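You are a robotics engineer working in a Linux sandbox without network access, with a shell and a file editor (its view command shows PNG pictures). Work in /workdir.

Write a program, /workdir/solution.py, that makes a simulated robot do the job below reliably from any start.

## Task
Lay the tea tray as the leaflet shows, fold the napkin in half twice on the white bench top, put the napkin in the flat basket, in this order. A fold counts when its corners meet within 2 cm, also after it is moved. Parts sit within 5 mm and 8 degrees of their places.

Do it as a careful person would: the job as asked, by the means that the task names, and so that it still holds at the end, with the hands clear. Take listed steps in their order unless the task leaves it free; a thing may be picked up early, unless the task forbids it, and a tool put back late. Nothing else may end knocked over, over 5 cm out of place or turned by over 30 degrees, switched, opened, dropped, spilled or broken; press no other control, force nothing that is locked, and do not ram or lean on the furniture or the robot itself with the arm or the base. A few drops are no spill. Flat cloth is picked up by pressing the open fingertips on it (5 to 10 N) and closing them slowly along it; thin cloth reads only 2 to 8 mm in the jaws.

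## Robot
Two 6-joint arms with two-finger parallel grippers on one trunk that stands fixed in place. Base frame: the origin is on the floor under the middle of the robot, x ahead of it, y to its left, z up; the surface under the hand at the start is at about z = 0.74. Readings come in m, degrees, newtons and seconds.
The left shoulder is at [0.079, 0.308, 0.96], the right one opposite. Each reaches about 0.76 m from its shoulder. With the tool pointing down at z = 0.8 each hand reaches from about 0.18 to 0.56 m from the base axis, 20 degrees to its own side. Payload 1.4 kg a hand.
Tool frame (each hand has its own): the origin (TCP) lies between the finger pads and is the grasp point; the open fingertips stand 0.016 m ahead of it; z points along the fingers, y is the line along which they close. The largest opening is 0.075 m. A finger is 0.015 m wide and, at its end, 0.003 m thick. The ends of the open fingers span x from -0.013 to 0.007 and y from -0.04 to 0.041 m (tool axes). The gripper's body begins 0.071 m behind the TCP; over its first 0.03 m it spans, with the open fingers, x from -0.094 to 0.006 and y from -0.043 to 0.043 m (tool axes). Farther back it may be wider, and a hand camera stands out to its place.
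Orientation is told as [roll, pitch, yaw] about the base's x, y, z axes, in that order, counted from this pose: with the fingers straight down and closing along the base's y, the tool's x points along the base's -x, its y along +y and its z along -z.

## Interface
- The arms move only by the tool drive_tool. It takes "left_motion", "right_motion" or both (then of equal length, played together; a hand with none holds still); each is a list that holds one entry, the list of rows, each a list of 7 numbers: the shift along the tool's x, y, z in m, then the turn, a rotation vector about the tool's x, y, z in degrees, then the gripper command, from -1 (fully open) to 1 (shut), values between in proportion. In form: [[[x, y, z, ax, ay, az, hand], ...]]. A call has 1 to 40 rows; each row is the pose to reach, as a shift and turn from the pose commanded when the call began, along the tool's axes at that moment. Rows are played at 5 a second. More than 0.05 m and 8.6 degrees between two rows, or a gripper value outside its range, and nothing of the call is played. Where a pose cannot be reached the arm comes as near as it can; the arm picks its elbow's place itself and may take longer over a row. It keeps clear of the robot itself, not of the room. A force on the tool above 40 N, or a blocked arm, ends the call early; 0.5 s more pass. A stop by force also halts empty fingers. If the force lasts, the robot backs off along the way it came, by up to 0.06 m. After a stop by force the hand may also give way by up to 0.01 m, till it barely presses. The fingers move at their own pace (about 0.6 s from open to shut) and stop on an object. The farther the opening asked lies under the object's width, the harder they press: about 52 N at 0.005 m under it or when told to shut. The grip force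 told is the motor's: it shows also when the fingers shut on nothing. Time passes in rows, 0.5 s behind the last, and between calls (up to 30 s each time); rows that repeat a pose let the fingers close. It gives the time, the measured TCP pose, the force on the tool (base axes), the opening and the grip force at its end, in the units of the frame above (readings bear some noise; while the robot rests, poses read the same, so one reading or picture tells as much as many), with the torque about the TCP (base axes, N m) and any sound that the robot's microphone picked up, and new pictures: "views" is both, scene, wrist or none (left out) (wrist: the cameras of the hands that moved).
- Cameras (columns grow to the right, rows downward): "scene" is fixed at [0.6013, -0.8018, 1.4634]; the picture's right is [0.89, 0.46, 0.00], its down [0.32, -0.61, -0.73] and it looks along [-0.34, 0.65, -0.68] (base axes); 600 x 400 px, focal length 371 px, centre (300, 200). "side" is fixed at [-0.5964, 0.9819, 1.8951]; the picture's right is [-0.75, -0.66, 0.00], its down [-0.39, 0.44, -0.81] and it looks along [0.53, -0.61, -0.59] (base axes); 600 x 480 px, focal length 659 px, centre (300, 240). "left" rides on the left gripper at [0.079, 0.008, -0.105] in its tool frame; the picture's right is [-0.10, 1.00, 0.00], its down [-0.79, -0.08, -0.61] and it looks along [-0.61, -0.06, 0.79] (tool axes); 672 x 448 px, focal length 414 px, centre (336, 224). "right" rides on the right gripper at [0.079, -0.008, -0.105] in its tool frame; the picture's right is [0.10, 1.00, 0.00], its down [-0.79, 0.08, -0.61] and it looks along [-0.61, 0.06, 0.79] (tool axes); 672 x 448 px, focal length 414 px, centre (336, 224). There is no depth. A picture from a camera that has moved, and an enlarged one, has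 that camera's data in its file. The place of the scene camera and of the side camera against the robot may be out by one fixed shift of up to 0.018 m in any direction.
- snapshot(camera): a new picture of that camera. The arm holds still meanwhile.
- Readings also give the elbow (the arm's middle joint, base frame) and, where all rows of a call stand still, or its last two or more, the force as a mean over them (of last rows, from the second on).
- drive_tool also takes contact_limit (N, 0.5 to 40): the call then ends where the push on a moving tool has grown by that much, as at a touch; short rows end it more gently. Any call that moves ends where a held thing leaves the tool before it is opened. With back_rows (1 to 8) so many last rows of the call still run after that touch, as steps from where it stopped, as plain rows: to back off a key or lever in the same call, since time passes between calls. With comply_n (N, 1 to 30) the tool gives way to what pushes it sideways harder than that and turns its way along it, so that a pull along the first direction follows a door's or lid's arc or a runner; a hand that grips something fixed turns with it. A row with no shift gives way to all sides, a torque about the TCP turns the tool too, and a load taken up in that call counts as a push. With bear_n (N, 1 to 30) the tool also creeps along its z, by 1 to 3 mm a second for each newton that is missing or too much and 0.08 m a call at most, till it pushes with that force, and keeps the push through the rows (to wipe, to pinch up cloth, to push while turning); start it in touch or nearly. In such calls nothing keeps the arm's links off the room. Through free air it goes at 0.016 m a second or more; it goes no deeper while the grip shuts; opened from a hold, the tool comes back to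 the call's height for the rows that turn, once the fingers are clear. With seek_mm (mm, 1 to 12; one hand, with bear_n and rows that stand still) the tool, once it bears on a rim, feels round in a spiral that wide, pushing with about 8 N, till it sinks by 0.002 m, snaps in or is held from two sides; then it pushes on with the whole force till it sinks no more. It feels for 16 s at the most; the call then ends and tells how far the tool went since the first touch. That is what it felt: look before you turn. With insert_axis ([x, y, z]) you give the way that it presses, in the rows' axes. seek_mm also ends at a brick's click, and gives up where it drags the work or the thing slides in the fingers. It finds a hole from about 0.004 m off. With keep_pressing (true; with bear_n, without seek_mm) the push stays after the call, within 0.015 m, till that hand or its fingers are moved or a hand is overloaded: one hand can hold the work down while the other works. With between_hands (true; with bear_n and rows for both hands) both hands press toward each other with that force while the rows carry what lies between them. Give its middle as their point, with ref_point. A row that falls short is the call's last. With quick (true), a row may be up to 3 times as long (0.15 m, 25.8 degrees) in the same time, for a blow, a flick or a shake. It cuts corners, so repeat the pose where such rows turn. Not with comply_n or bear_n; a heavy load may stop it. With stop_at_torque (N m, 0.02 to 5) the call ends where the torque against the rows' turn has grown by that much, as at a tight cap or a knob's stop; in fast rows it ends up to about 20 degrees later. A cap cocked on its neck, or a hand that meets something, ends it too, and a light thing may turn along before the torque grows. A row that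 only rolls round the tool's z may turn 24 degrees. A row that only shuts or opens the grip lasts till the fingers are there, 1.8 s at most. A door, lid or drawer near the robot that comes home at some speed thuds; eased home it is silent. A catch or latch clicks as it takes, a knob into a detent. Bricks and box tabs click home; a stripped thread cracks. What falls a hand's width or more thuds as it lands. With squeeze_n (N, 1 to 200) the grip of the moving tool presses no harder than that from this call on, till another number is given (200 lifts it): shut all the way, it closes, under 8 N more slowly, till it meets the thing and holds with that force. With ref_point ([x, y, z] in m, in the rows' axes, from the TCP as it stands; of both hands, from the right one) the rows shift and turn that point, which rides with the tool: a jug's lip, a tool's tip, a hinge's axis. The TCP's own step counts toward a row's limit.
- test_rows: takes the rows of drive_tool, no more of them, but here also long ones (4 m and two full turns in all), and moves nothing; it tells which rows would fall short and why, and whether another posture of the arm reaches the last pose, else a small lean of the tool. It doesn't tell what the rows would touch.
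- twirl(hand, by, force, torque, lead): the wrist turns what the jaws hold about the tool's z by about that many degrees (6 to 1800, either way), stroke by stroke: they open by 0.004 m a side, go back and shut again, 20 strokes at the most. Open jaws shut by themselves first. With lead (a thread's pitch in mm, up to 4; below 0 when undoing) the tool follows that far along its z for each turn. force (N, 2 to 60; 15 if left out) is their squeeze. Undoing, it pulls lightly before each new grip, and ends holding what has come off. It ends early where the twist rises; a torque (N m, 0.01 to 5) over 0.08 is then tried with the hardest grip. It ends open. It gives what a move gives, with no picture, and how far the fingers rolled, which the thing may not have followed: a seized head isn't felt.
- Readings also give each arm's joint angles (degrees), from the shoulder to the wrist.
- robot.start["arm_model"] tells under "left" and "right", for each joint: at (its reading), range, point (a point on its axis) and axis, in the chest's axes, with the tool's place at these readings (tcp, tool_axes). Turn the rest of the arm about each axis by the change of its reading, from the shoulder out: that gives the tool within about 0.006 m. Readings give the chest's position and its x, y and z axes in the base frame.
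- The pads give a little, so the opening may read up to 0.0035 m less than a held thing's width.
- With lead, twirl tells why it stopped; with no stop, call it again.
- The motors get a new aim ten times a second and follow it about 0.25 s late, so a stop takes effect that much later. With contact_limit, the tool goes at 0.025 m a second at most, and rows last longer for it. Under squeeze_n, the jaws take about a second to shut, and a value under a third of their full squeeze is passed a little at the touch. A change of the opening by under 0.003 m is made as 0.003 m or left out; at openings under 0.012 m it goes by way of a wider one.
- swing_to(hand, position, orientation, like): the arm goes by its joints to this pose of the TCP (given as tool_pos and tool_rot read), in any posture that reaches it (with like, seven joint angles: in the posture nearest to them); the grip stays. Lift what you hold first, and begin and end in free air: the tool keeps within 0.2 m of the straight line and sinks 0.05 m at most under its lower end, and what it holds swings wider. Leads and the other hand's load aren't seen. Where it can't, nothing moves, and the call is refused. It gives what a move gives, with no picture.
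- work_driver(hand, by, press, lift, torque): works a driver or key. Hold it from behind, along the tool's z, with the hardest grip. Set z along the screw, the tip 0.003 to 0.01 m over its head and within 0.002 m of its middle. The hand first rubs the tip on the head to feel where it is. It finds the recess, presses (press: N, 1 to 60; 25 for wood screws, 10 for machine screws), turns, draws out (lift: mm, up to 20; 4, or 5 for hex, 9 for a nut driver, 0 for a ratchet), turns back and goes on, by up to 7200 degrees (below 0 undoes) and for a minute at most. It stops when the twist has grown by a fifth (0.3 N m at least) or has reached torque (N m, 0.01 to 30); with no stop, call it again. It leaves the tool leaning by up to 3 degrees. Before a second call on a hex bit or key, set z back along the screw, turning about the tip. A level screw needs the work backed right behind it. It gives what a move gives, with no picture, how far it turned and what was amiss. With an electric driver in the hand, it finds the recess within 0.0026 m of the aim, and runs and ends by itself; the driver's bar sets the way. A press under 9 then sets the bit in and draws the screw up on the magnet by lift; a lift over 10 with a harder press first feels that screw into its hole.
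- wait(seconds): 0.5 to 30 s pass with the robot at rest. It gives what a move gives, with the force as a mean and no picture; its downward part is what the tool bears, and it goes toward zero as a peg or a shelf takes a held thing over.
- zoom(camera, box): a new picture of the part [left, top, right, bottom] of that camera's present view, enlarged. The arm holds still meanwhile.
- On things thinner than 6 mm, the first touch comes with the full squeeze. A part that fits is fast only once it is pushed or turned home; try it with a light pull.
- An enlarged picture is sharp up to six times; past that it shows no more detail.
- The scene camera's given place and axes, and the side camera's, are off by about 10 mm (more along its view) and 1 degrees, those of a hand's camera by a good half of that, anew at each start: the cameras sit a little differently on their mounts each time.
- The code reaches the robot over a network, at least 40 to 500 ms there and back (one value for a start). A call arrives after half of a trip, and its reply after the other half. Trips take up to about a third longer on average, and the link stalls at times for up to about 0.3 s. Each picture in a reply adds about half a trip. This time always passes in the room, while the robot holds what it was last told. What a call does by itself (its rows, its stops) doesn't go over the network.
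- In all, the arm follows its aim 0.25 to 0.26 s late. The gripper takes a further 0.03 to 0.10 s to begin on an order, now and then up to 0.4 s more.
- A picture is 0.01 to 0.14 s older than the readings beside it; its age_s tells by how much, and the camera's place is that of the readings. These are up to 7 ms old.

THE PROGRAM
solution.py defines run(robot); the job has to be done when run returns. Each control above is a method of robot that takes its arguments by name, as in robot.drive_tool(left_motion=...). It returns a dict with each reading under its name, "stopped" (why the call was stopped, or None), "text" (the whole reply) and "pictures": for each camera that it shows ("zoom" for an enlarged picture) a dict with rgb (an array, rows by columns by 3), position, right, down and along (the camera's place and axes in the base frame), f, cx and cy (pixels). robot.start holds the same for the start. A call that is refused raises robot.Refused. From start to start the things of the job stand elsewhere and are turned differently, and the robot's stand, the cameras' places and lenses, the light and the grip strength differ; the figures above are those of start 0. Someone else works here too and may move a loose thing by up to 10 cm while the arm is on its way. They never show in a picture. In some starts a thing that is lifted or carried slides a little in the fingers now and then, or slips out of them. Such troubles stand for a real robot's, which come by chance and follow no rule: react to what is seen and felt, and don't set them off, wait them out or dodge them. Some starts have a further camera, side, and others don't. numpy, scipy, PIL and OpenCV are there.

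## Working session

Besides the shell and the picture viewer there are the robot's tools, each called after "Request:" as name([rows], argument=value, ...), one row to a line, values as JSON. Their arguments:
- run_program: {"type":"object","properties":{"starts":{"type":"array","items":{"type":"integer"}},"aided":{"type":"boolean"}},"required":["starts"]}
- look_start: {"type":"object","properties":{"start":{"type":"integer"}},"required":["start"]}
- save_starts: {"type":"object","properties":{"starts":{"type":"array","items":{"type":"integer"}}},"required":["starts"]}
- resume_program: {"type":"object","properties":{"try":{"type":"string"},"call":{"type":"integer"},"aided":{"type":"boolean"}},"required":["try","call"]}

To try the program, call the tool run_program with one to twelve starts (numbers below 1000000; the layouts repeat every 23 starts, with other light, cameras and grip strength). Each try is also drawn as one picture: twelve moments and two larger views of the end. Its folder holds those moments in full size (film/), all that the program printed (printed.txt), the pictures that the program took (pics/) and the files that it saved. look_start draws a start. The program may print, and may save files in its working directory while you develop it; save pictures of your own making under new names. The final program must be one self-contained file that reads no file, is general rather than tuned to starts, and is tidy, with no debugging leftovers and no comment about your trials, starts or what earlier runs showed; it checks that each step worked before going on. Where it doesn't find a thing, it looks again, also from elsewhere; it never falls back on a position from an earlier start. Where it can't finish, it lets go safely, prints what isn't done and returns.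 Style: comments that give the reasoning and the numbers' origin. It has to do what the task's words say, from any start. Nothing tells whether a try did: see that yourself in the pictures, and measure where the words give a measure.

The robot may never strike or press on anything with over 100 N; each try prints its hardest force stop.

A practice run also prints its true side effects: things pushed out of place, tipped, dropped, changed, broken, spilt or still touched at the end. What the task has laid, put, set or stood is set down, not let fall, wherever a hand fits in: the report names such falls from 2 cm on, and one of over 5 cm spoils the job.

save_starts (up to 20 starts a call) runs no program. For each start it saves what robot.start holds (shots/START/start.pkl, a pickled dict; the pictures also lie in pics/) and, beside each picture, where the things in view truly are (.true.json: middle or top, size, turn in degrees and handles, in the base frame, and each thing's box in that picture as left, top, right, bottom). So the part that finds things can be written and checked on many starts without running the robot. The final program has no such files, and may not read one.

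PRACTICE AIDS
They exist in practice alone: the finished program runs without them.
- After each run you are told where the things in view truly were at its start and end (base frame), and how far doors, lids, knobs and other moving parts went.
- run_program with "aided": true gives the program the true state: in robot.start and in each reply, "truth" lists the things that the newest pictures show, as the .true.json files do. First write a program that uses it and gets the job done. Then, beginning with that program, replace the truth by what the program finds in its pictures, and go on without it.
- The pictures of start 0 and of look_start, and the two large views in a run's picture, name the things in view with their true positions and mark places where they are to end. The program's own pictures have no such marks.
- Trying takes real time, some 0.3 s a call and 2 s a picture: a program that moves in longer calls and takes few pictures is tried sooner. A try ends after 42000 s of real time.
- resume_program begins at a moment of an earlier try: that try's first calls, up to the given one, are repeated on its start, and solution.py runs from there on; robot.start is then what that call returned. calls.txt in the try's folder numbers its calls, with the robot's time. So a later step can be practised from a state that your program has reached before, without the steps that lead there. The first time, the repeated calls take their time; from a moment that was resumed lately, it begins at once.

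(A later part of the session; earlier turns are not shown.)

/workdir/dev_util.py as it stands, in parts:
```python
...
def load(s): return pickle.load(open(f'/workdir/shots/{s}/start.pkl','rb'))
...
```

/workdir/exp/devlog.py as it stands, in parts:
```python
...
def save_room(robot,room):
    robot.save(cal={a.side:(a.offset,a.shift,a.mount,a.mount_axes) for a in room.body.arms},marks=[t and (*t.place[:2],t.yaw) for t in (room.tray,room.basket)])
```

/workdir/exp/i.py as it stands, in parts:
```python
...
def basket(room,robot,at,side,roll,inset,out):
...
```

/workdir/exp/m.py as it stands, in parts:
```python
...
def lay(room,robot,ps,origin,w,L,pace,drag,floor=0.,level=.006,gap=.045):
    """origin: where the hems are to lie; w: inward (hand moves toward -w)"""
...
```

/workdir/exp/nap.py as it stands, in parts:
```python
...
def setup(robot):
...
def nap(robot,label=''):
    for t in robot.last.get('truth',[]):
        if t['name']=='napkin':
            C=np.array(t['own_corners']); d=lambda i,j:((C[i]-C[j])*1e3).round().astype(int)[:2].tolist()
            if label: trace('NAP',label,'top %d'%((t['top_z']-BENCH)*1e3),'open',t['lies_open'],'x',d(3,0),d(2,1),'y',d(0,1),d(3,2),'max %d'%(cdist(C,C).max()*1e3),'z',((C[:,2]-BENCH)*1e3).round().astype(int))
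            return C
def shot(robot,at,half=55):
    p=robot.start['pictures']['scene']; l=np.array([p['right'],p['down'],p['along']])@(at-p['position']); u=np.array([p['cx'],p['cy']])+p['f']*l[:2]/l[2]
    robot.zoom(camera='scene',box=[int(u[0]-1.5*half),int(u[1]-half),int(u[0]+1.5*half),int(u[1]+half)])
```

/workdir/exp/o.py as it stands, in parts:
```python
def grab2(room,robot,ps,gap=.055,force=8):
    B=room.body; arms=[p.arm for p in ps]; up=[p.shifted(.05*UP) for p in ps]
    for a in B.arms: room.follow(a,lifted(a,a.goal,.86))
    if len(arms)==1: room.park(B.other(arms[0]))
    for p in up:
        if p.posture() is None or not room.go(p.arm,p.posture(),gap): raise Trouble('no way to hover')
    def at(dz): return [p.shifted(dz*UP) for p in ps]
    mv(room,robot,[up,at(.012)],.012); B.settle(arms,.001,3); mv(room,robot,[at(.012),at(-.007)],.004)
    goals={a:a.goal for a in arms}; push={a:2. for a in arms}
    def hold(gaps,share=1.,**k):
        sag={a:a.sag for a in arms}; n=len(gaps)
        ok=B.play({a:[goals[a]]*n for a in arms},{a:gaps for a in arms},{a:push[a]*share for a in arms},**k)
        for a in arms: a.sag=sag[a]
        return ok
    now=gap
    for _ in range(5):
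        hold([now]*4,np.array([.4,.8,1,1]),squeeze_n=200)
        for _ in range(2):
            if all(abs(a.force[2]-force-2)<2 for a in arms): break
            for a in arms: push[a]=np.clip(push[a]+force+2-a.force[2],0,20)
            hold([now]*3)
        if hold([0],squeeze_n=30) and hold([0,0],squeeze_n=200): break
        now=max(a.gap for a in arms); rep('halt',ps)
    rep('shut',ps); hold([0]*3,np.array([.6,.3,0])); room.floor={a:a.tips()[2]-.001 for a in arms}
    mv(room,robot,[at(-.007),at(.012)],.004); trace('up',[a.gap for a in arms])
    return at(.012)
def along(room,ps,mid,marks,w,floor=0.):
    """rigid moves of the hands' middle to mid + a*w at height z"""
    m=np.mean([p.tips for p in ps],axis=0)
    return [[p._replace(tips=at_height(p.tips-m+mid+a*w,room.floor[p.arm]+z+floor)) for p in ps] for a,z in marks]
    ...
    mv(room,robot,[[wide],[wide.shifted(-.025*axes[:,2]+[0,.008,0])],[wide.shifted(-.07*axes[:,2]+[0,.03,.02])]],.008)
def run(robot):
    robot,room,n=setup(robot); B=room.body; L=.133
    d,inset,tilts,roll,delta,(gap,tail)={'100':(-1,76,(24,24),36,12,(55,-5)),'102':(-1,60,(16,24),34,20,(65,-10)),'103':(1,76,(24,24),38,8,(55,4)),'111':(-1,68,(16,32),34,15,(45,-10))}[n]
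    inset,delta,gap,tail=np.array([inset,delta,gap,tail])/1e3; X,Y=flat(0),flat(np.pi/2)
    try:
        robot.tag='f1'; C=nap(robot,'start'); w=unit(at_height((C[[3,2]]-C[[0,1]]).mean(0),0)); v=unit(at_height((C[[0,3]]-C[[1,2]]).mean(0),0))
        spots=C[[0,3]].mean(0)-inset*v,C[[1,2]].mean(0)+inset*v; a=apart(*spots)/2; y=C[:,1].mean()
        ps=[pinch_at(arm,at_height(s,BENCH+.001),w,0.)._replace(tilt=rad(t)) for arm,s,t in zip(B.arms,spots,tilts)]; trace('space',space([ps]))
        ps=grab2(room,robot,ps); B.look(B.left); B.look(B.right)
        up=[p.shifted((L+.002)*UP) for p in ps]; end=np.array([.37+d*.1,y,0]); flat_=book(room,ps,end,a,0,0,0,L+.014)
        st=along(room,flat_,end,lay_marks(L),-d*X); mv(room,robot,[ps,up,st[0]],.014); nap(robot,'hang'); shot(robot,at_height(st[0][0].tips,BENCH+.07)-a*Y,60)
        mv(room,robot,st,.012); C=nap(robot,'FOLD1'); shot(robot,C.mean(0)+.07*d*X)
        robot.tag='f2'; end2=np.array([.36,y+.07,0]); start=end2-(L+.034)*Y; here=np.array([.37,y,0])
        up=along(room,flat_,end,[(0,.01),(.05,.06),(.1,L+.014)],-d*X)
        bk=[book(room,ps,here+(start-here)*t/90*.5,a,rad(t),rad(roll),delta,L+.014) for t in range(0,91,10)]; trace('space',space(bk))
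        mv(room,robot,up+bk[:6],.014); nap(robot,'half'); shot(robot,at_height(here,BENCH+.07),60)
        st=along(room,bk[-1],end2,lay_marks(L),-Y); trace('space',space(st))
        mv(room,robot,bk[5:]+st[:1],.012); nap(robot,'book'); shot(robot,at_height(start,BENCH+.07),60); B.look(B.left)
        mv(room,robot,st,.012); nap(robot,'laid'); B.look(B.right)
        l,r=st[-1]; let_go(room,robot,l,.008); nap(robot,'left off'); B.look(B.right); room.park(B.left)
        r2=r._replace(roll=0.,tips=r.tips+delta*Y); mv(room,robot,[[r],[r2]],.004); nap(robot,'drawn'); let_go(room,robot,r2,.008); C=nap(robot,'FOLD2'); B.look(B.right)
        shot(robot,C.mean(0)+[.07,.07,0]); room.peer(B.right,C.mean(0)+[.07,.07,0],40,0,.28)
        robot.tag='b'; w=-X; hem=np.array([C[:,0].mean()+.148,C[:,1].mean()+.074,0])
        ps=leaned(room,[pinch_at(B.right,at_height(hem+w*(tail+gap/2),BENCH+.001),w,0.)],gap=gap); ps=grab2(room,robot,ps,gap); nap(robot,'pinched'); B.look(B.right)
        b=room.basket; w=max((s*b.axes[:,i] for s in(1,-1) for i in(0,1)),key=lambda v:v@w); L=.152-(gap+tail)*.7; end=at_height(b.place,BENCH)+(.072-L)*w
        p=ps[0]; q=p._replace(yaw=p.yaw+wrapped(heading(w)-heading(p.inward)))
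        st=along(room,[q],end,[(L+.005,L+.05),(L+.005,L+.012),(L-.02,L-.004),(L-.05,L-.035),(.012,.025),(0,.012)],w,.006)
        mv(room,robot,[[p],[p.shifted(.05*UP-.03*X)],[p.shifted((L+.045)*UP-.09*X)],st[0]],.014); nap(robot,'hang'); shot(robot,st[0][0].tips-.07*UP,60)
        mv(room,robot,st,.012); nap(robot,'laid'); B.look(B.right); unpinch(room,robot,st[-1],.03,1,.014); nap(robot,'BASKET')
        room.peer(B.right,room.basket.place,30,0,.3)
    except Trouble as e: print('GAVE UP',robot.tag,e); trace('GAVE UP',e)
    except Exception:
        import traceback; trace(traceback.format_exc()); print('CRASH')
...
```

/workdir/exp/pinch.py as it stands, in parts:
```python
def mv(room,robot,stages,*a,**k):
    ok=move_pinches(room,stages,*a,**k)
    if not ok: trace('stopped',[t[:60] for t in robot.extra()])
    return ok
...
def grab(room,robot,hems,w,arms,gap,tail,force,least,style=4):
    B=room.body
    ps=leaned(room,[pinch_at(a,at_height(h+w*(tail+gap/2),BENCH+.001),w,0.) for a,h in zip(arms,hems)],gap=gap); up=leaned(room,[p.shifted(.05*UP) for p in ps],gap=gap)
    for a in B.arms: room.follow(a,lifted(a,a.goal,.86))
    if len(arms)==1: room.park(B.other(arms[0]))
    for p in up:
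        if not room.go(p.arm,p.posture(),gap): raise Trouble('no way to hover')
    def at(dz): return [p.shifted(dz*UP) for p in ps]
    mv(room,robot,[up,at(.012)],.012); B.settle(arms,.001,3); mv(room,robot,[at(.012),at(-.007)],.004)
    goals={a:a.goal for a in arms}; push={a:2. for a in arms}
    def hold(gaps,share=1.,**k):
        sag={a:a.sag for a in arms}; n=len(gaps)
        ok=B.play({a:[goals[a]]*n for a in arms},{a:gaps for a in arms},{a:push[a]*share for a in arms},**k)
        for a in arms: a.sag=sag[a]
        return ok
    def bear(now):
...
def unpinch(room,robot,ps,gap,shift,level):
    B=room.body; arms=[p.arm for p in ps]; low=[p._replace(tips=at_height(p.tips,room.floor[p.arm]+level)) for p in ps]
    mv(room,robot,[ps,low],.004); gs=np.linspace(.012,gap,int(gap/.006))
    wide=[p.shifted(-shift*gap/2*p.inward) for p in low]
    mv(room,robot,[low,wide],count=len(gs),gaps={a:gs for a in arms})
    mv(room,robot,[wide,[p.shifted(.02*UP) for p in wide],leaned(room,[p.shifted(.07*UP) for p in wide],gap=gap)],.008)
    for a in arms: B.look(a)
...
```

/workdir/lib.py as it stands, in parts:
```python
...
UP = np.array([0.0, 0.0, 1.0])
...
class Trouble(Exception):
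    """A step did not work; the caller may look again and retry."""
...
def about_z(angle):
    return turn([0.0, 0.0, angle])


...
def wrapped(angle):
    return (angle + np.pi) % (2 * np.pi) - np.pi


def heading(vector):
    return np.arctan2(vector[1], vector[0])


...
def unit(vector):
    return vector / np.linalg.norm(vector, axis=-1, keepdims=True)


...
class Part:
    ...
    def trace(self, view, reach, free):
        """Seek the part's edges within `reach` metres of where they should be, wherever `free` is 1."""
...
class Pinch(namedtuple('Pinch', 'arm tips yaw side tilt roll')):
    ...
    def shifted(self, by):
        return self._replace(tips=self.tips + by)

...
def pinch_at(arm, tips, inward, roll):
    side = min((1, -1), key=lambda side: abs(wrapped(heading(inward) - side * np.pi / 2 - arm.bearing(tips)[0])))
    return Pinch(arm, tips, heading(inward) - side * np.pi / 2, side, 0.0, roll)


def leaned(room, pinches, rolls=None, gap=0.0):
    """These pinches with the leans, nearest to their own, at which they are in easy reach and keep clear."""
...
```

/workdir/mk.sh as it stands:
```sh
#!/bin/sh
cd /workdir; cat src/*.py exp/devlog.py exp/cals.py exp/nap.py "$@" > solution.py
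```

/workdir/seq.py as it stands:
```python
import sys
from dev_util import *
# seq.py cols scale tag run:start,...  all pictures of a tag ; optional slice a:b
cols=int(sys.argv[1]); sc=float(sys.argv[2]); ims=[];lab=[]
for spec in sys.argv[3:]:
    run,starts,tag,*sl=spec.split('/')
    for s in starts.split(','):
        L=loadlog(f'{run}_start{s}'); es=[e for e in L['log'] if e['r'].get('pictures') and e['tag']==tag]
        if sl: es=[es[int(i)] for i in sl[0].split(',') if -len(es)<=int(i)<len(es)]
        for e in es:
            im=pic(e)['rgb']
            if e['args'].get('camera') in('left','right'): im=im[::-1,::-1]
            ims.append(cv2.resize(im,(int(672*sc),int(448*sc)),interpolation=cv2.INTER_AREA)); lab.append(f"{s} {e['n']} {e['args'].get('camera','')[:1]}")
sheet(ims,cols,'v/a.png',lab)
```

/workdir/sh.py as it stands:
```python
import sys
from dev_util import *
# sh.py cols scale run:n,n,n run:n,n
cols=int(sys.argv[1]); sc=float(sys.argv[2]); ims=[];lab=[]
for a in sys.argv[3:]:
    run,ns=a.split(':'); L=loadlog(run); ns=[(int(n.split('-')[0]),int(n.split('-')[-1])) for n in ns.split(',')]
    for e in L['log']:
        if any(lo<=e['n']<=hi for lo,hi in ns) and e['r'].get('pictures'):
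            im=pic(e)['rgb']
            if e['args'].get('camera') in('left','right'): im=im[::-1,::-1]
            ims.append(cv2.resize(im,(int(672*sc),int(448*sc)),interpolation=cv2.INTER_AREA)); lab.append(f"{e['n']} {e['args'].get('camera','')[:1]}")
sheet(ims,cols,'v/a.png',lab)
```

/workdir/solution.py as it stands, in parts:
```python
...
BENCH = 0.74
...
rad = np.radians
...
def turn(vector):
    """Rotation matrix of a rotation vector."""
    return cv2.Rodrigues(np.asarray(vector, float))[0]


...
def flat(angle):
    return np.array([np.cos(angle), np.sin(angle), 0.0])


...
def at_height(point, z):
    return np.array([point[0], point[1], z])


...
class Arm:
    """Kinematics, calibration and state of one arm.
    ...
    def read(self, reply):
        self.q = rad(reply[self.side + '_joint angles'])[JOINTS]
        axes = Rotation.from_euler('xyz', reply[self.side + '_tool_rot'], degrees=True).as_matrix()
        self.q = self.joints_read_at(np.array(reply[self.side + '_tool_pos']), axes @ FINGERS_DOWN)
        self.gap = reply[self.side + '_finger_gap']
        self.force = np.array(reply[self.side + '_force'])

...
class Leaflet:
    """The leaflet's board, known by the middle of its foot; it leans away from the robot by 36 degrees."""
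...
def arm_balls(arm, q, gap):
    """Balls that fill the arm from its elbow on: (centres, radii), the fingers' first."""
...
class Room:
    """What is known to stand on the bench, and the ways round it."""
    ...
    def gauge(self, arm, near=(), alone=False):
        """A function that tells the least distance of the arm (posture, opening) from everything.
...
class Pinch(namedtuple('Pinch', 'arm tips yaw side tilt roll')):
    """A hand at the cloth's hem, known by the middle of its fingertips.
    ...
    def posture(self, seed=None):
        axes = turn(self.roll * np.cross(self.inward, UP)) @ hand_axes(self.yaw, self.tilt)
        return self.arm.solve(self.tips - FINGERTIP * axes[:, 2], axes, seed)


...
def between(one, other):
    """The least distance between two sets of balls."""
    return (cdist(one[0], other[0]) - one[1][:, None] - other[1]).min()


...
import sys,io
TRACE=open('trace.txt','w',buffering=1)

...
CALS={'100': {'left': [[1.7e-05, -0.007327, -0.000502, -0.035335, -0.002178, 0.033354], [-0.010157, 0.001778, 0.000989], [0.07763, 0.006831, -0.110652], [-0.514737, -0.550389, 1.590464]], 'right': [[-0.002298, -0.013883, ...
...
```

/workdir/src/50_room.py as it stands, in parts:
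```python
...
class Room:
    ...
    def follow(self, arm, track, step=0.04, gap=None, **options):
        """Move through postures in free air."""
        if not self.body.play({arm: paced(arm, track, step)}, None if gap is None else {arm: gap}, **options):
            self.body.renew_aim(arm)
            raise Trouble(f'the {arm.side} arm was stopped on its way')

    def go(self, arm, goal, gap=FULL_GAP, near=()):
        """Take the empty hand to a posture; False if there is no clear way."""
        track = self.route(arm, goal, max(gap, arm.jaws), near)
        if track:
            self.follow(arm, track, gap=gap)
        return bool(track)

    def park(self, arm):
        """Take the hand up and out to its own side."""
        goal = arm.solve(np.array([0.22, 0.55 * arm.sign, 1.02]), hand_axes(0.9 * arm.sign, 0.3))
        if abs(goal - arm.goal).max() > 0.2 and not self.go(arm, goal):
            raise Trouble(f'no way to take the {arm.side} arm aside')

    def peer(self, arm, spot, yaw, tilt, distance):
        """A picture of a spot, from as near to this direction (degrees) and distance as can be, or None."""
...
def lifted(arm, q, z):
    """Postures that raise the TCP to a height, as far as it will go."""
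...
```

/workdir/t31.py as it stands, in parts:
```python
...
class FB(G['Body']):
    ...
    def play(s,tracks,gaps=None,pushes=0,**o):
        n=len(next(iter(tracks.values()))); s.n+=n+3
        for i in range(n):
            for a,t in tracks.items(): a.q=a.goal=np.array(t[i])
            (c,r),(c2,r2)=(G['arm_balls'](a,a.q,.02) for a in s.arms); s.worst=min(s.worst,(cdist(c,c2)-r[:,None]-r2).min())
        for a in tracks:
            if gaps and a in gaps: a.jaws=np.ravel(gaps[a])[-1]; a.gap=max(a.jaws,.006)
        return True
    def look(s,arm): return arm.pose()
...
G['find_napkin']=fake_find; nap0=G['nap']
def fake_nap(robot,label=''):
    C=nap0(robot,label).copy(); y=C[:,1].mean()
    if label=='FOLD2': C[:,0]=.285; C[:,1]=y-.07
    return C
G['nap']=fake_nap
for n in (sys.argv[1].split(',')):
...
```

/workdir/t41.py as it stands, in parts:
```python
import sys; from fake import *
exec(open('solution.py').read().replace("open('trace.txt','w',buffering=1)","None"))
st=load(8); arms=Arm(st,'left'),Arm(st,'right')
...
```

```bash
cd /workdir; for s in 100 102 103 111; do echo == $s; grep -v -e push -e held -e ' press' -e space runs/025_start$s/trace.txt | sed 's/NAP //; s/open [0-9.]* //; s/, /,/g' | cut -c1-150; done; python3 seq.py 6 0.42 025/100,102,103,111/f2
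```

```text
== 100
2 start top 2 x [303,-9] [304,-8] y [3,303] [2,302] max 432 z [2,1,1,1]
14 shut l 24 [6.4,1.6,2.4] roll -0.0 8.3 0.002 r 24 [-4.9,-0.3,-1.5] roll 0.1 8.9 0.0016
16 up [0.002,0.0016]
19 hang top 168 x [35,-43] [3,-41] y [-35,249] [-3,247] max 294 z [45,12,10,5]
21 FOLD1 top 34 x [47,-5] [5,-46] y [-47,249] [-5,290] max 299 z [1,1,1,1]
23 half top 158 x [52,-20] [8,-81] y [6,146] [50,207] max 227 z [27,20,9,1]
25 book top 160 x [78,12] [-37,-28] y [-12,23] [103,63] max 120 z [32,22,13,7]
28 laid top 38 x [75,46] [-7,-39] y [17,19] [99,104] max 143 z [2,1,1,0]
32 left off top 38 x [73,44] [-7,-38] y [21,20] [101,102] max 143 z [1,1,1,0]
35 drawn top 38 x [70,41] [-12,-37] y [32,7] [114,85] max 142 z [10,1,1,0]
38 FOLD2 top 41 x [69,47] [-14,-38] y [31,11] [114,96] max 149 z [9,1,1,0]
54 shut r 16 [0.7,1.,-2.7] roll 0.5 9.1 0.0
56 up [0.0]
56 pinched top 41 x [66,45] [-13,-39] y [32,12] [111,96] max 146 z [9,1,1,0]
59 hang top 41 x [66,45] [-13,-39] y [32,12] [111,96] max 146 z [9,1,1,0]
61 laid top 41 x [66,45] [-13,-39] y [32,12] [111,96] max 146 z [9,1,1,0]
66 BASKET top 41 x [66,45] [-13,-39] y [32,12] [111,96] max 146 z [9,1,1,0]
== 102
2 start top 2 x [303,-9] [304,-8] y [3,303] [2,302] max 432 z [2,1,1,1]
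14 shut l 16 [5.5,7.3,2.9] roll 1.7 8.2 0.0018 r 24 [-2.5,-0.7,-0.2] roll 0.1 9.3 0.0018
16 up [0.0018,0.0018]
19 hang top 174 x [39,-84] [24,-28] y [21,290] [36,234] max 327 z [90,15,13,17]
21 FOLD1 top 37 x [85,-50] [12,-43] y [-62,291] [11,284] max 342 z [1,1,1,1]
23 half top 162 x [82,-79] [22,-23] y [-15,249] [45,193] max 278 z [60,16,13,1]
25 book top 164 x [118,-8] [5,-43] y [-28,44] [85,79] max 128 z [57,23,18,7]
28 laid top 50 x [131,-24] [1,-21] y [-66,58] [64,55] max 133 z [1,1,1,3]
32 left off top 50 x [131,-23] [0,-21] y [-65,55] [66,53] max 133 z [1,1,1,2]
35 drawn top 44 x [130,-34] [-1,-22] y [-62,59] [69,47] max 134 z [1,1,1,2]
38 FOLD2 top 45 x [131,-34] [4,-28] y [-63,59] [64,53] max 135 z [1,1,1,2]
52 shut r 16 [0.2,8.9,1.1] roll 2.4 10.6 0.0093
54 up [0.0033]
54 pinched top 38 x [132,-9] [12,-20] y [-67,45] [53,56] max 132 z [1,1,1,1]
57 hang top 201 x [26,-3] [7,-20] y [3,19] [22,36] max 107 z [9,51,74,113]
59 laid top 49 x [41,-29] [25,-17] y [39,17] [55,5] max 80 z [5,5,5,4]
64 BASKET top 47 x [46,-23] [28,-9] y [41,22] [59,8] max 87 z [5,5,5,5]
== 103
2 start top 2 x [303,-9] [304,-8] y [3,303] [2,302] max 432 z [2,1,1,1]
14 shut l 24 [5.,1.1,2.3] roll 0.1 9.9 0.002 r 24 [-3.6,1.6,-1.5] roll 0.3 8.7 0.002
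16 up [0.002,0.002]
19 hang top 161 x [20,-54] [27,-16] y [19,285] [12,247] max 302 z [36,10,12,5]
21 FOLD1 top 35 x [-23,-62] [20,-12] y [32,299] [-11,249] max 311 z [1,1,1,1]
23 half top 160 x [67,20] [11,0] y [4,156] [60,176] max 190 z [25,14,9,1]
25 book top 159 x [30,28] [8,-6] y [17,24] [39,58] max 70 z [24,12,6,3]
28 laid top 43 x [55,-34] [25,-24] y [-20,37] [10,27] max 76 z [10,1,1,1]
32 left off top 39 x [55,-33] [25,-23] y [-20,36] [10,26] max 74 z [9,1,1,1]
35 drawn top 31 x [56,-32] [24,-22] y [-20,34] [12,24] max 71 z [8,1,1,1]
38 FOLD2 top 34 x [55,-27] [24,-22] y [-19,32] [12,27] max 69 z [7,1,1,1]
54 shut r 8 [2.1,0.4,-2.] roll 0.0 10.3 0.002
56 up [0.002]
56 pinched top 37 x [55,-23] [37,-16] y [-19,28] [-1,21] max 71 z [7,1,1,1]
58 hang top 193 x [-74,-194] [-17,-161] y [104,48] [47,15] max 251 z [1,1,72,32]
60 laid top 61 x [-71,-201] [65,-108] y [119,139] [-17,46] max 252 z [4,-35,7,5]
65 BASKET top 60 x [-73,-202] [58,-112] y [118,134] [-13,44] max 253 z [4,-39,5,5]
== 111
2 start top 2 x [303,-26] [303,-27] y [20,301] [20,302] max 433 z [2,1,1,1]
16 shut l 16 [2.7,0.,2.3] roll 0.1 10.7 0.0019 r 32 [-2.6,0.3,-1.4] roll 0.0 10.9 0.0017
18 up [0.0017,0.0017]
21 hang top 168 x [23,-6] [7,9] y [-7,299] [9,284] max 299 z [4,19,16,13]
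23 FOLD1 top 29 x [-10,-3] [5,1] y [12,302] [-3,298] max 302 z [1,1,1,2]
25 half top 164 x [4,-11] [5,7] y [3,195] [2,177] max 195 z [8,16,11,12]
27 book top 168 x [22,28] [11,-2] y [-13,-2] [-2,28] max 35 z [22,29,18,20]
30 laid top 35 x [20,9] [22,-29] y [-13,-11] [-15,27] max 39 z [2,3,1,1]
34 left off top 35 x [21,9] [23,-29] y [-13,-10] [-15,28] max 40 z [2,3,1,1]
37 drawn top 36 x [20,10] [25,-28] y [-11,-13] [-16,25] max 39 z [2,3,1,1]
40 FOLD2 top 33 x [20,10] [26,-29] y [-11,-14] [-17,25] max 39 z [2,2,1,1]
54 shut r 0 [-0.8,0.6,-1.6] roll 0.4 8.8 0.0014
56 up [0.0014]
56 pinched top 34 x [18,10] [50,-38] y [-10,-16] [-42,32] max 63 z [2,2,2,1]
58 hang top 203 x [-3,-102] [-7,-185] y [4,-11] [8,72] max 199 z [6,23,97,17]
60 laid top 62 x [55,-49] [59,-132] y [-4,-8] [-8,75] max 147 z [3,34,5,5]
65 BASKET top 63 x [56,-48] [62,-131] y [-4,-7] [-10,76] max 147 z [3,34,5,5]
```

View /workdir/v/a.png

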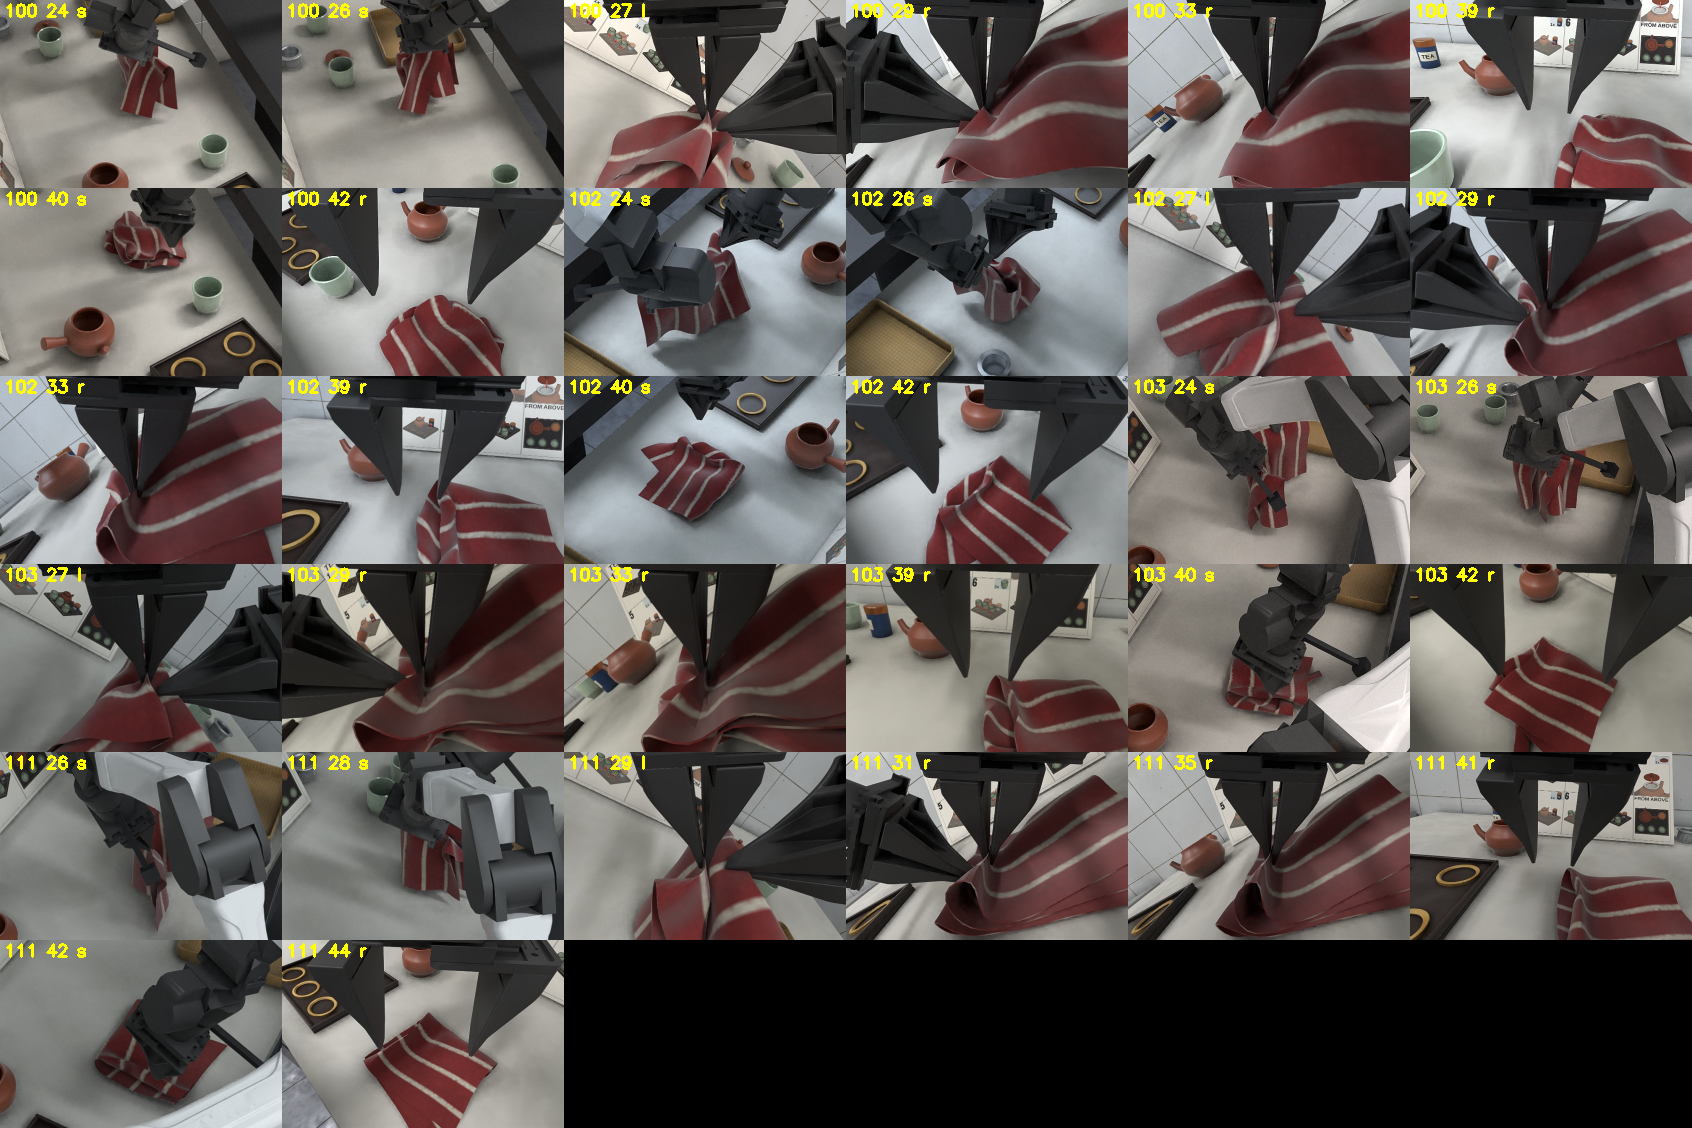

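```bash
cd /workdir
ls runs | grep -e ^018 -e ^010 -e ^020 -e ^022 | tr '\n' ' '; grep -h -e shut -e ' up' -e NAP -e held runs/018_start100/trace.txt | cut -c1-170 | head -20; python3 sh.py 4 0.55 018_start100:10-60
```

```text
010_start0 010_start16 010_start3 018_start100 018_start101 018_start102 018_start103 018_start104 018_start106 018_start107 018_start108 018_start109 018_start111 018_start112 018_start2 020_start100 020_start101 020_start103 020_start106 022_start100 022_start101 022_start102 022_start103 022_start107 022_start108 022_start109 022_start111 2 NAP start top 2 open 1.0 x [303, -9] [304, -8] y [3, 303] [2, 302] max 432 z [2,1,1,1]
15 shut l 0 [-1.1,12.,-0.3] 2.5 0.002 r 8 [2.5,6.,0.5] 4.4 0.002
16 up [0.002, 0.002]
19 NAP dragged top 59 open 0.91 x [252, -32] [257, -4] y [3, 303] [-2, 275] max 399 z [2,1,33,58]
24 NAP laid top 31 open 0.49 x [29, -20] [29, 1] y [-2, 303] [-2, 282] max 303 z [2,1,12,28]
24 held [0.0018, 0.002] roll [-40, -40]
27 NAP open top 30 open 0.5 x [37, -21] [37, 8] y [-2, 303] [-2, 274] max 303 z [2,1,12,27]
30 NAP FOLD1 top 21 open 0.53 x [7, -7] [-12, 5] y [-2, 303] [17, 291] max 303 z [2,1,2,9]
46 shut l 24 [8.8,6.2,0.2] 3.0 0.0031
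47 up [0.0031]
52 NAP laid top 42 open 0.27 x [9, -7] [15, 33] y [-33, 45] [-39, 5] max 62 z [2,31,3,9]
52 held [0.0031] roll [-40]
54 NAP open top 45 open 0.28 x [9, -7] [8, 33] y [-35, 46] [-34, 6] max 68 z [2,38,3,10]
56 NAP FOLD2 top 39 open 0.28 x [9, -7] [4, 34] y [-38, 47] [-33, 6] max 70 z [2,39,3,11]
72 shut r 32 [-7.9,7.,-0.5] 3.5 0.0023
73 up [0.0023]
76 NAP hanging top 225 open 0.2 x [14, -1] [-52, 5] y [-40, 97] [26, 91] max 244 z [5,226,147,11]
77 held [0.0023] roll [0]
79 NAP open top 60 open 0.24 x [11, -1] [-20, -30] y [-21, -15] [10, 14] max 37 z [5,16,7,6]
81 NAP BASKET top 60 open 0.24 x [11, -1] [-20, -30] y [-21, -15] [10, 14] max 37 z [5,16,7,6]
```

View /workdir/v/a.png

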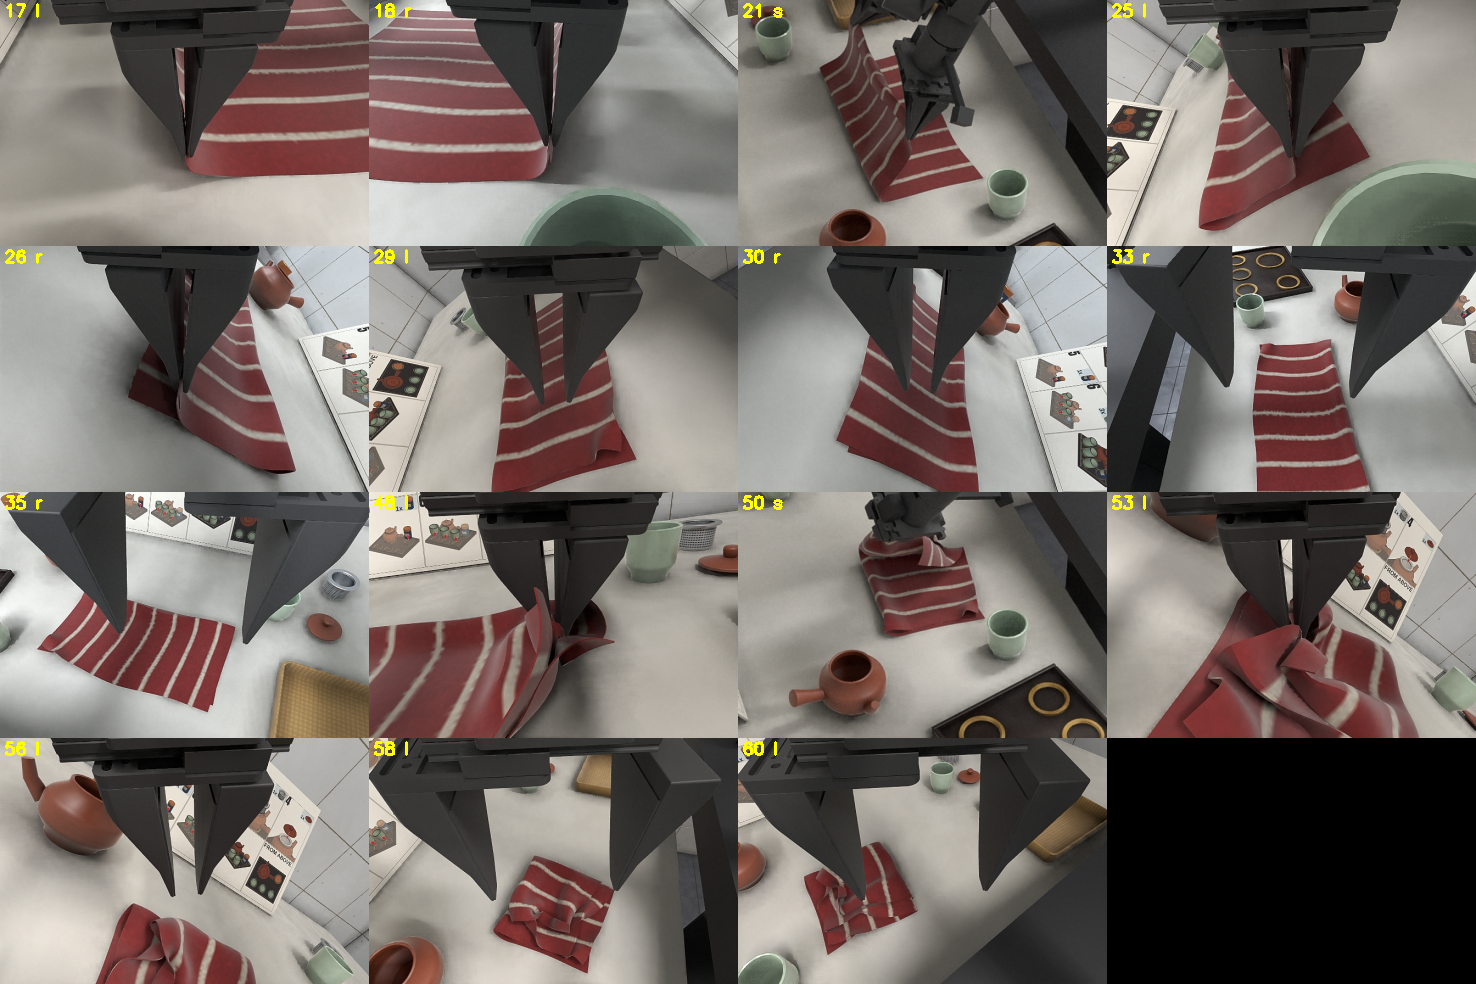

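```bash
cd /workdir && cat > t42.py <<'E'
import sys; from fake import *
exec(open('solution.py').read().replace("open('trace.txt','w',buffering=1)","None"))
st=load(8); arms=Arm(st,'left'),Arm(st,'right')
c=CALS['100']
for a in arms:
    o,sh,m,r=map(np.array,c[a.side]); a.offset,a.shift,a.mount,a.mount_axes=o,sh,m,turn(r)
class B: pass
B.arms=arms; B.other=lambda a: arms[a is arms[0]]
room=Room(B); room.unknown=0; room.leaflet=Leaflet([.69,0,BENCH],0.,1.)
G={a:room.gauge(a,alone=True) for a in arms}
def ok(arm,tips,yaw,tilt,rolls=(0,),gap=0.):
    for roll in rolls:
        q=Pinch(arm,tips,yaw,1,rad(tilt),rad(roll)).posture()
        if q is not None and q[2]>rad(38) and abs(q[5])<rad(114) and G[arm](q,gap)>.003: return q
def pair(mid,ang,half,z,tilts,rolls=(0,),gap=0.):
    qs=[ok(a,at_height(mid+a.sign*half*flat(ang+np.pi/2),BENCH+z),ang-a.sign*np.pi/2,t,rolls,gap) for a,t in zip(arms,tilts)]
    return all(q is not None for q in qs) and between(*(arm_balls(a,q,gap) for a,q in zip(arms,qs)))>.008
for y0 in (-.16,-.06,0,.1):
  for al in (-60,-50,-40,-30,30,40,50,60):
    s=''
    for x in np.arange(.31,.43,.02):
        mid=np.array([x,y0,BENCH]); ang=rad(al); n=flat(ang); r=''
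        for d in(1,-1):
            end=mid+d*.057*n
            r+='+-'[d<0] if any(pair(end,ang,.117,.008,t) and pair(end-d*.167*n,ang,.117,.147,t,(0,15,-15,30,-30)) for t in product((0,12,24),repeat=2)) else '.'
        r+='2' if any(pair(mid,ang-np.sign(al)*np.pi/2,.052,0.001,t,gap=.055) for t in product((16,24,32,40),repeat=2) if sum(t)>=56) else '.'
        s+=' '+r
    print(y0,'%4d'%al,s)
E
time python3 t42.py
```

```text
-0.16  -60  ..2 ..2 ..2 ..2 ..2 ..2
-0.16  -50  ..2 ... ... ... ... ...
-0.16  -40  ... ... ... ... ... ...
-0.16  -30  +.. .-. .-. .-. ... ...
-0.16   30  +.. +-. +-. +-. +-. +-.
-0.16   40  +.2 ... ... ... ... ...
-0.16   50  ..2 ..2 ... ... ... ...
-0.16   60  ..2 ..2 ..2 ..2 ..2 ...
-0.06  -60  ..2 ..2 ..2 ..2 ..2 ..2
-0.06  -50  +.2 +.2 .-2 .-2 .-2 ..2
-0.06  -40  +.. +.2 +-2 .-2 .-2 .-.
-0.06  -30  +.. +-. +-. +-. .-. .-.
-0.06   30  +.. +-. +-2 +-2 +-2 +-.
-0.06   40  +.2 +-2 +-2 +-2 +-2 +-.
-0.06   50  +.2 +.2 ..2 ..2 ..2 ..2
-0.06   60  ..2 ..2 ..2 ..2 ..2 ..2
0  -60  ..2 ..2 ..2 ..2 ..2 ..2
0  -50  +.2 +.2 +.2 +.2 .-2 .-2
0  -40  +.2 +.2 +-2 +-2 +-2 .-2
0  -30  +.. +-. +-2 +-. +-. +-.
0   30  +.. +-. +-. +-. +-. +-.
0   40  +.2 +-2 +-2 +-2 +-2 +-2
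0   50  +.2 +-2 +-2 +.2 +-2 .-2
0   60  ..2 ..2 ..2 ..2 ..2 ..2
0.1  -60  ..2 ..2 ..2 ..2 ..2 ..2
0.1  -50  ..2 ..2 ..2 ..2 ..2 ..2
0.1  -40  +.2 +.2 +.2 +-2 +.2 ...
0.1  -30  +.. +-2 +-2 +-2 +-. +-.
0.1   30  +.. +-. +-. +-. .-. .-.
0.1   40  +.. +-. .-. .-. .-. ...
0.1   50  +.2 .-2 .-2 .-2 ..2 ..2
0.1   60  ..2 .-2 .-2 ..2 ..2 ..2
real	0m17.385s
user	0m17.467s
sys	0m0.048s
```

```bash
cd /workdir && python3 - <<'E'
s=open('exp/o.py').read()
g=s[:s.index('def along(')]
g=g.replace("gap=.055,force=8):","gap=.055,force=8,first=None):").replace("        if hold([0],squeeze_n=30)","""        if first:
            sag={a:a.sag for a in arms}; B.play({a:[goals[a]] for a in arms},{a:[0 if a is first else now] for a in arms},push,squeeze_n=30); nap(robot,'first')
            for a in arms: a.sag=sag[a]
            first=None
        if hold([0],squeeze_n=30)""")
open('exp/pinch.py','a').write(g+'''
def plan(room,marks,half,gap,least=0):
    """marks: (middle with height, angle); constant tilts, rolls in the air"""
    arms=room.body.arms; G={a:room.gauge(a,alone=True) for a in arms}; ways={a:{} for a in arms}
    for a,tilt in product(arms,(0,8,16,24,32,40)):
        way=[]; last=0
        for k,(mid,ang) in enumerate(marks):
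            for roll in sorted((0,12,-12,24,-24,34,-34),key=lambda r:abs(r)+abs(r-last)*.5) if mid[2]>BENCH+.03 else (0,):
                p=Pinch(a,mid+a.sign*half*flat(ang+np.pi/2),ang-a.sign*np.pi/2,a.sign,rad(tilt),rad(roll)); q=p.posture()
                if q is not None and q[2]>rad(38) and abs(q[5])<rad(113) and G[a](q,gap if k==0 else 0.)>.003: way.append((p,arm_balls(a,q,gap if k==0 else .03))); last=roll; break
            else: break
        else: ways[a][tilt]=way
    for t in sorted(product(*ways.values()),key=lambda t:np.hypot(*t)):
        l,r=(ways[a][k] for a,k in zip(arms,t))
        if min(between(x[1],y[1]) for x,y in zip(l,r))>.015: trace('tilts',t); return [(x[0],y[0]) for x,y in zip(l,r)]
    raise Trouble('no plan %s'%[list(w) for w in ways.values()])
def floored(room,st): return [[p.shifted((room.floor[p.arm]-BENCH)*UP) for p in ps] for ps in st]
def fold(room,robot,centre,ang0,half,middle,ang,d,gap=.055,L=.133,**k):
    """d: the hands move along d*flat(ang) as they lay"""
    u=d*flat(ang); end=middle+(L-.076)*u; lay=[(at_height(end-a*u,BENCH+z),ang) for a,z in [(L+.034,L+.014),(L+.019,L+.004),(L-.006,L-.006),(L-.041,L-.034),(.025,.045),(.01,.018),(0,.01)]]
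    top=at_height(centre,BENCH+L+.014)
    st=plan(room,[(at_height(centre,BENCH+.001),ang0),(at_height(centre,BENCH+.07),ang0)]+[(top+t*(lay[0][0]-top),ang0+t*(ang-ang0)) for t in(0,.5)]+lay,half,gap)
    ps=grab2(room,robot,st[0],gap,**k); nap(robot,'pinched'); B=room.body; B.look(B.left); B.look(B.right); st=floored(room,st)
    mv(room,robot,[ps]+st[1:5],.014); nap(robot,'hang'); shot(robot,lay[0][0]-.07*UP,60)
    mv(room,robot,st[4:],.012); nap(robot,'laid')
    low=[p._replace(tips=at_height(p.tips,room.floor[p.arm]+.007)) for p in st[-1]]; wide=[p.shifted(.02*u) for p in low]; gs=np.linspace(.012,.04,6)
    mv(room,robot,[st[-1],low],.004); mv(room,robot,[low,wide],count=6,gaps={a:gs for a in B.arms}); mv(room,robot,[wide,[p.shifted(.02*UP) for p in wide]],.008)
    for a in B.arms: room.follow(a,lifted(a,a.goal,.83))
    B.look(B.left); B.look(B.right)
''')
open('exp/p.py','w').write('''
def run(robot):
    robot,room,n=setup(robot); B=room.body; X,Y=flat(0),flat(np.pi/2)
    al,d,x,(ic,ih,gap,force,first),(bgap,tail)={'100':(40,1,.36,(24,24,55,8,0),(55,-8)),'102':(-40,-1,.37,(14,24,55,8,1),(65,-8)),'103':(40,-1,.37,(24,24,55,14,0),(55,-8)),'111':(40,1,.37,(14,24,64,8,0),(65,-8))}[n]
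    ic,ih,gap,bgap,tail=np.array([ic,ih,gap,bgap,tail])/1e3; al=rad(al)
    try:
        robot.tag='f1'; C=nap(robot,'start'); c=C.mean(0); mid=at_height([x,c[1]],BENCH)
        fold(room,robot,c,heading((C[[3,2]]-C[[0,1]]).mean(0)),.152-.036,mid,al,d); C=nap(robot,'FOLD1')
        robot.tag='f2'; v=unit(at_height((C[[0,3]]-C[[1,2]]).mean(0),0)); u=d*np.cross(v,UP); c=C.mean(0)+(ih+.148-ic)/2*u
        a2=heading(v)-np.pi/2-np.sign(al)*np.pi/2; first=first and (B.left if u@flat(a2+np.pi/2)>0 else B.right)
        fold(room,robot,c,a2,(.148-ic-ih)/2,mid,0.,1,gap,force=force,first=first); C=nap(robot,'FOLD2'); room.park(B.left)
        room.peer(B.right,mid,40,0,.28)
        robot.tag='b'; w=-X; gap=bgap; hem=np.array([C[:,0].mean()+.148,mid[1],0])
        ps=leaned(room,[pinch_at(B.right,at_height(hem+w*(tail+gap/2),BENCH+.001),w,rad(2))],gap=gap); ps=grab2(room,robot,ps,gap); nap(robot,'pinched'); B.look(B.right)
        b=room.basket; w=max((s*b.axes[:,i] for s in(1,-1) for i in(0,1)),key=lambda v:v@w); L=.152-(gap+tail)*.7; end=at_height(b.place,BENCH)+(.072-L)*w
        p=ps[0]; q=p._replace(yaw=p.yaw+wrapped(heading(w)-heading(p.inward)),roll=0.)
        st=[[q._replace(tips=at_height(end+a*w,room.floor[q.arm]+z+.006))] for a,z in [(L+.005,L+.05),(L+.005,L+.012),(L-.02,L-.004),(L-.05,L-.035),(.012,.025),(0,.012)]]
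        mv(room,robot,[[p],[p.shifted(.05*UP-.03*X)],[p.shifted((L+.045)*UP-.09*X)],st[0]],.014); nap(robot,'hang'); shot(robot,st[0][0].tips-.07*UP,60)
        mv(room,robot,st,.012); nap(robot,'laid'); B.look(B.right); unpinch(room,robot,st[-1],.03,1,.014); nap(robot,'BASKET')
        room.peer(B.right,room.basket.place,30,0,.3)
    except Trouble as e: print('GAVE UP',robot.tag,e); trace('GAVE UP',e)
    except Exception:
        import traceback; trace(traceback.format_exc()); print('CRASH')
    finally: save_room(robot,room)
''')
s=open('t31.py').read()
i=s.index('def fake_nap'); j=s.index("G['nap']=fake_nap")
s=s[:i]+'''fold0=G['fold']; last=[None]
def fold1(room,robot,centre,ang0,half,middle,ang,d,*a,**k):
    fold0(room,robot,centre,ang0,half,middle,ang,d,*a,**k); last[0]=middle,ang,d
G['fold']=fold1
def fake_nap(robot,label=''):
    C=nap0(robot,label).copy()
    if label in('FOLD1','FOLD2'):
        m,ang,d=last[0]; C=m-.074*d*G['flat'](ang)+np.outer([1,-1,-1,1],G['flat'](ang+np.pi/2))*(.152 if label=='FOLD1' else 0)
    return C
'''+s[j:]
open('t31.py','w').write(s)
s=open('exp/nap.py').read()
s=s.replace("C=np.array(t['own_corners']); d=lambda i,j:((C[i]-C[j])*1e3).round().astype(int)[:2].tolist()","C=np.array(t['own_corners']); d=lambda i,j:((C[i]-C[j])*1e3@about_z(getattr(nap,'ang',0.))).round().astype(int)[:2].tolist()")
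open('exp/nap.py','w').write(s)
s=open('exp/pinch.py').read()
s=s.replace("    mv(room,robot,[ps]+st[1:5],.014); nap(robot,'hang')","    mv(room,robot,[ps]+st[1:5],.014); nap.ang=ang; nap(robot,'hang')")
open('exp/pinch.py','w').write(s)
s=open('exp/p.py').read()
s=s.replace("    try:\n","    nap.ang=0.\n    try:\n",1)
open('exp/p.py','w').write(s)
E
./mk.sh exp/pinch.py exp/p.py; python3 t31.py 100,102,103,111 v 2>&1 | grep -v -e NAP -e shut -e ' up' | cut -c1-200 | tail -30
```

```text
0 tilts (8, 8)
0 tilts (24, 40)
0 tilts (8, 8)
0 tilts (32, 24)
0 tilts (8, 8)
0 tilts (24, 40)
0 tilts (0, 8)
0 tilts (24, 32)
100  rows 595 arms apart -0.059
102  rows 594 arms apart -0.041
103  rows 593 arms apart 0.028
111  rows 595 arms apart -0.057
```

```bash
cd /workdir && sed -i 's/s.worst=min(s.worst,(cdist(c,c2)-r\[:,None\]-r2).min())/v=(cdist(c,c2)-r[:,None]-r2).min(); s.worst=min(s.worst,v)\n            if v<0 and i==n-1: import traceback; print("CLASH",round(v,3),[f.name+":"+str(f.lineno) for f in traceback.extract_stack()[1:-1]])/' t31.py && python3 t31.py 100,102 2>&1 | cut -c1-200 | head
```

```text
100 CLASH -0.058 ['run:2065', 'fold1:27', 'fold:2047', 'grab2:2000', 'go:1171', 'follow:1163']
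 rows 595 arms apart -0.059
102 CLASH -0.041 ['run:2065', 'fold1:27', 'fold:2047', 'grab2:2000', 'go:1171', 'follow:1163']
 rows 594 arms apart -0.041
```

```bash
cd /workdir && python3 - <<'E'
s=open('exp/pinch.py').read()
old="""    for p in up:
        if p.posture() is None or not room.go(p.arm,p.posture(),gap): raise Trouble('no way to hover')
"""
new="""    order=sorted(up,key=lambda p:-room.gauge(p.arm)(p.posture(),gap))
    if len(arms)>1 and room.gauge(order[0].arm)(order[0].posture(),gap)<.012: room.park(order[1].arm)
    for p in order:
        if not room.go(p.arm,p.posture(),gap): raise Trouble('no way to hover')
"""
assert old in s
open('exp/pinch.py','w').write(s.replace(old,new))
E
./mk.sh exp/pinch.py exp/p.py; python3 t31.py 100,102,103,111 2>&1 | cut -c1-200 | head
```

```text
100  rows 595 arms apart 0.028
102  rows 595 arms apart 0.023
103  rows 593 arms apart 0.028
111  rows 595 arms apart 0.013
```

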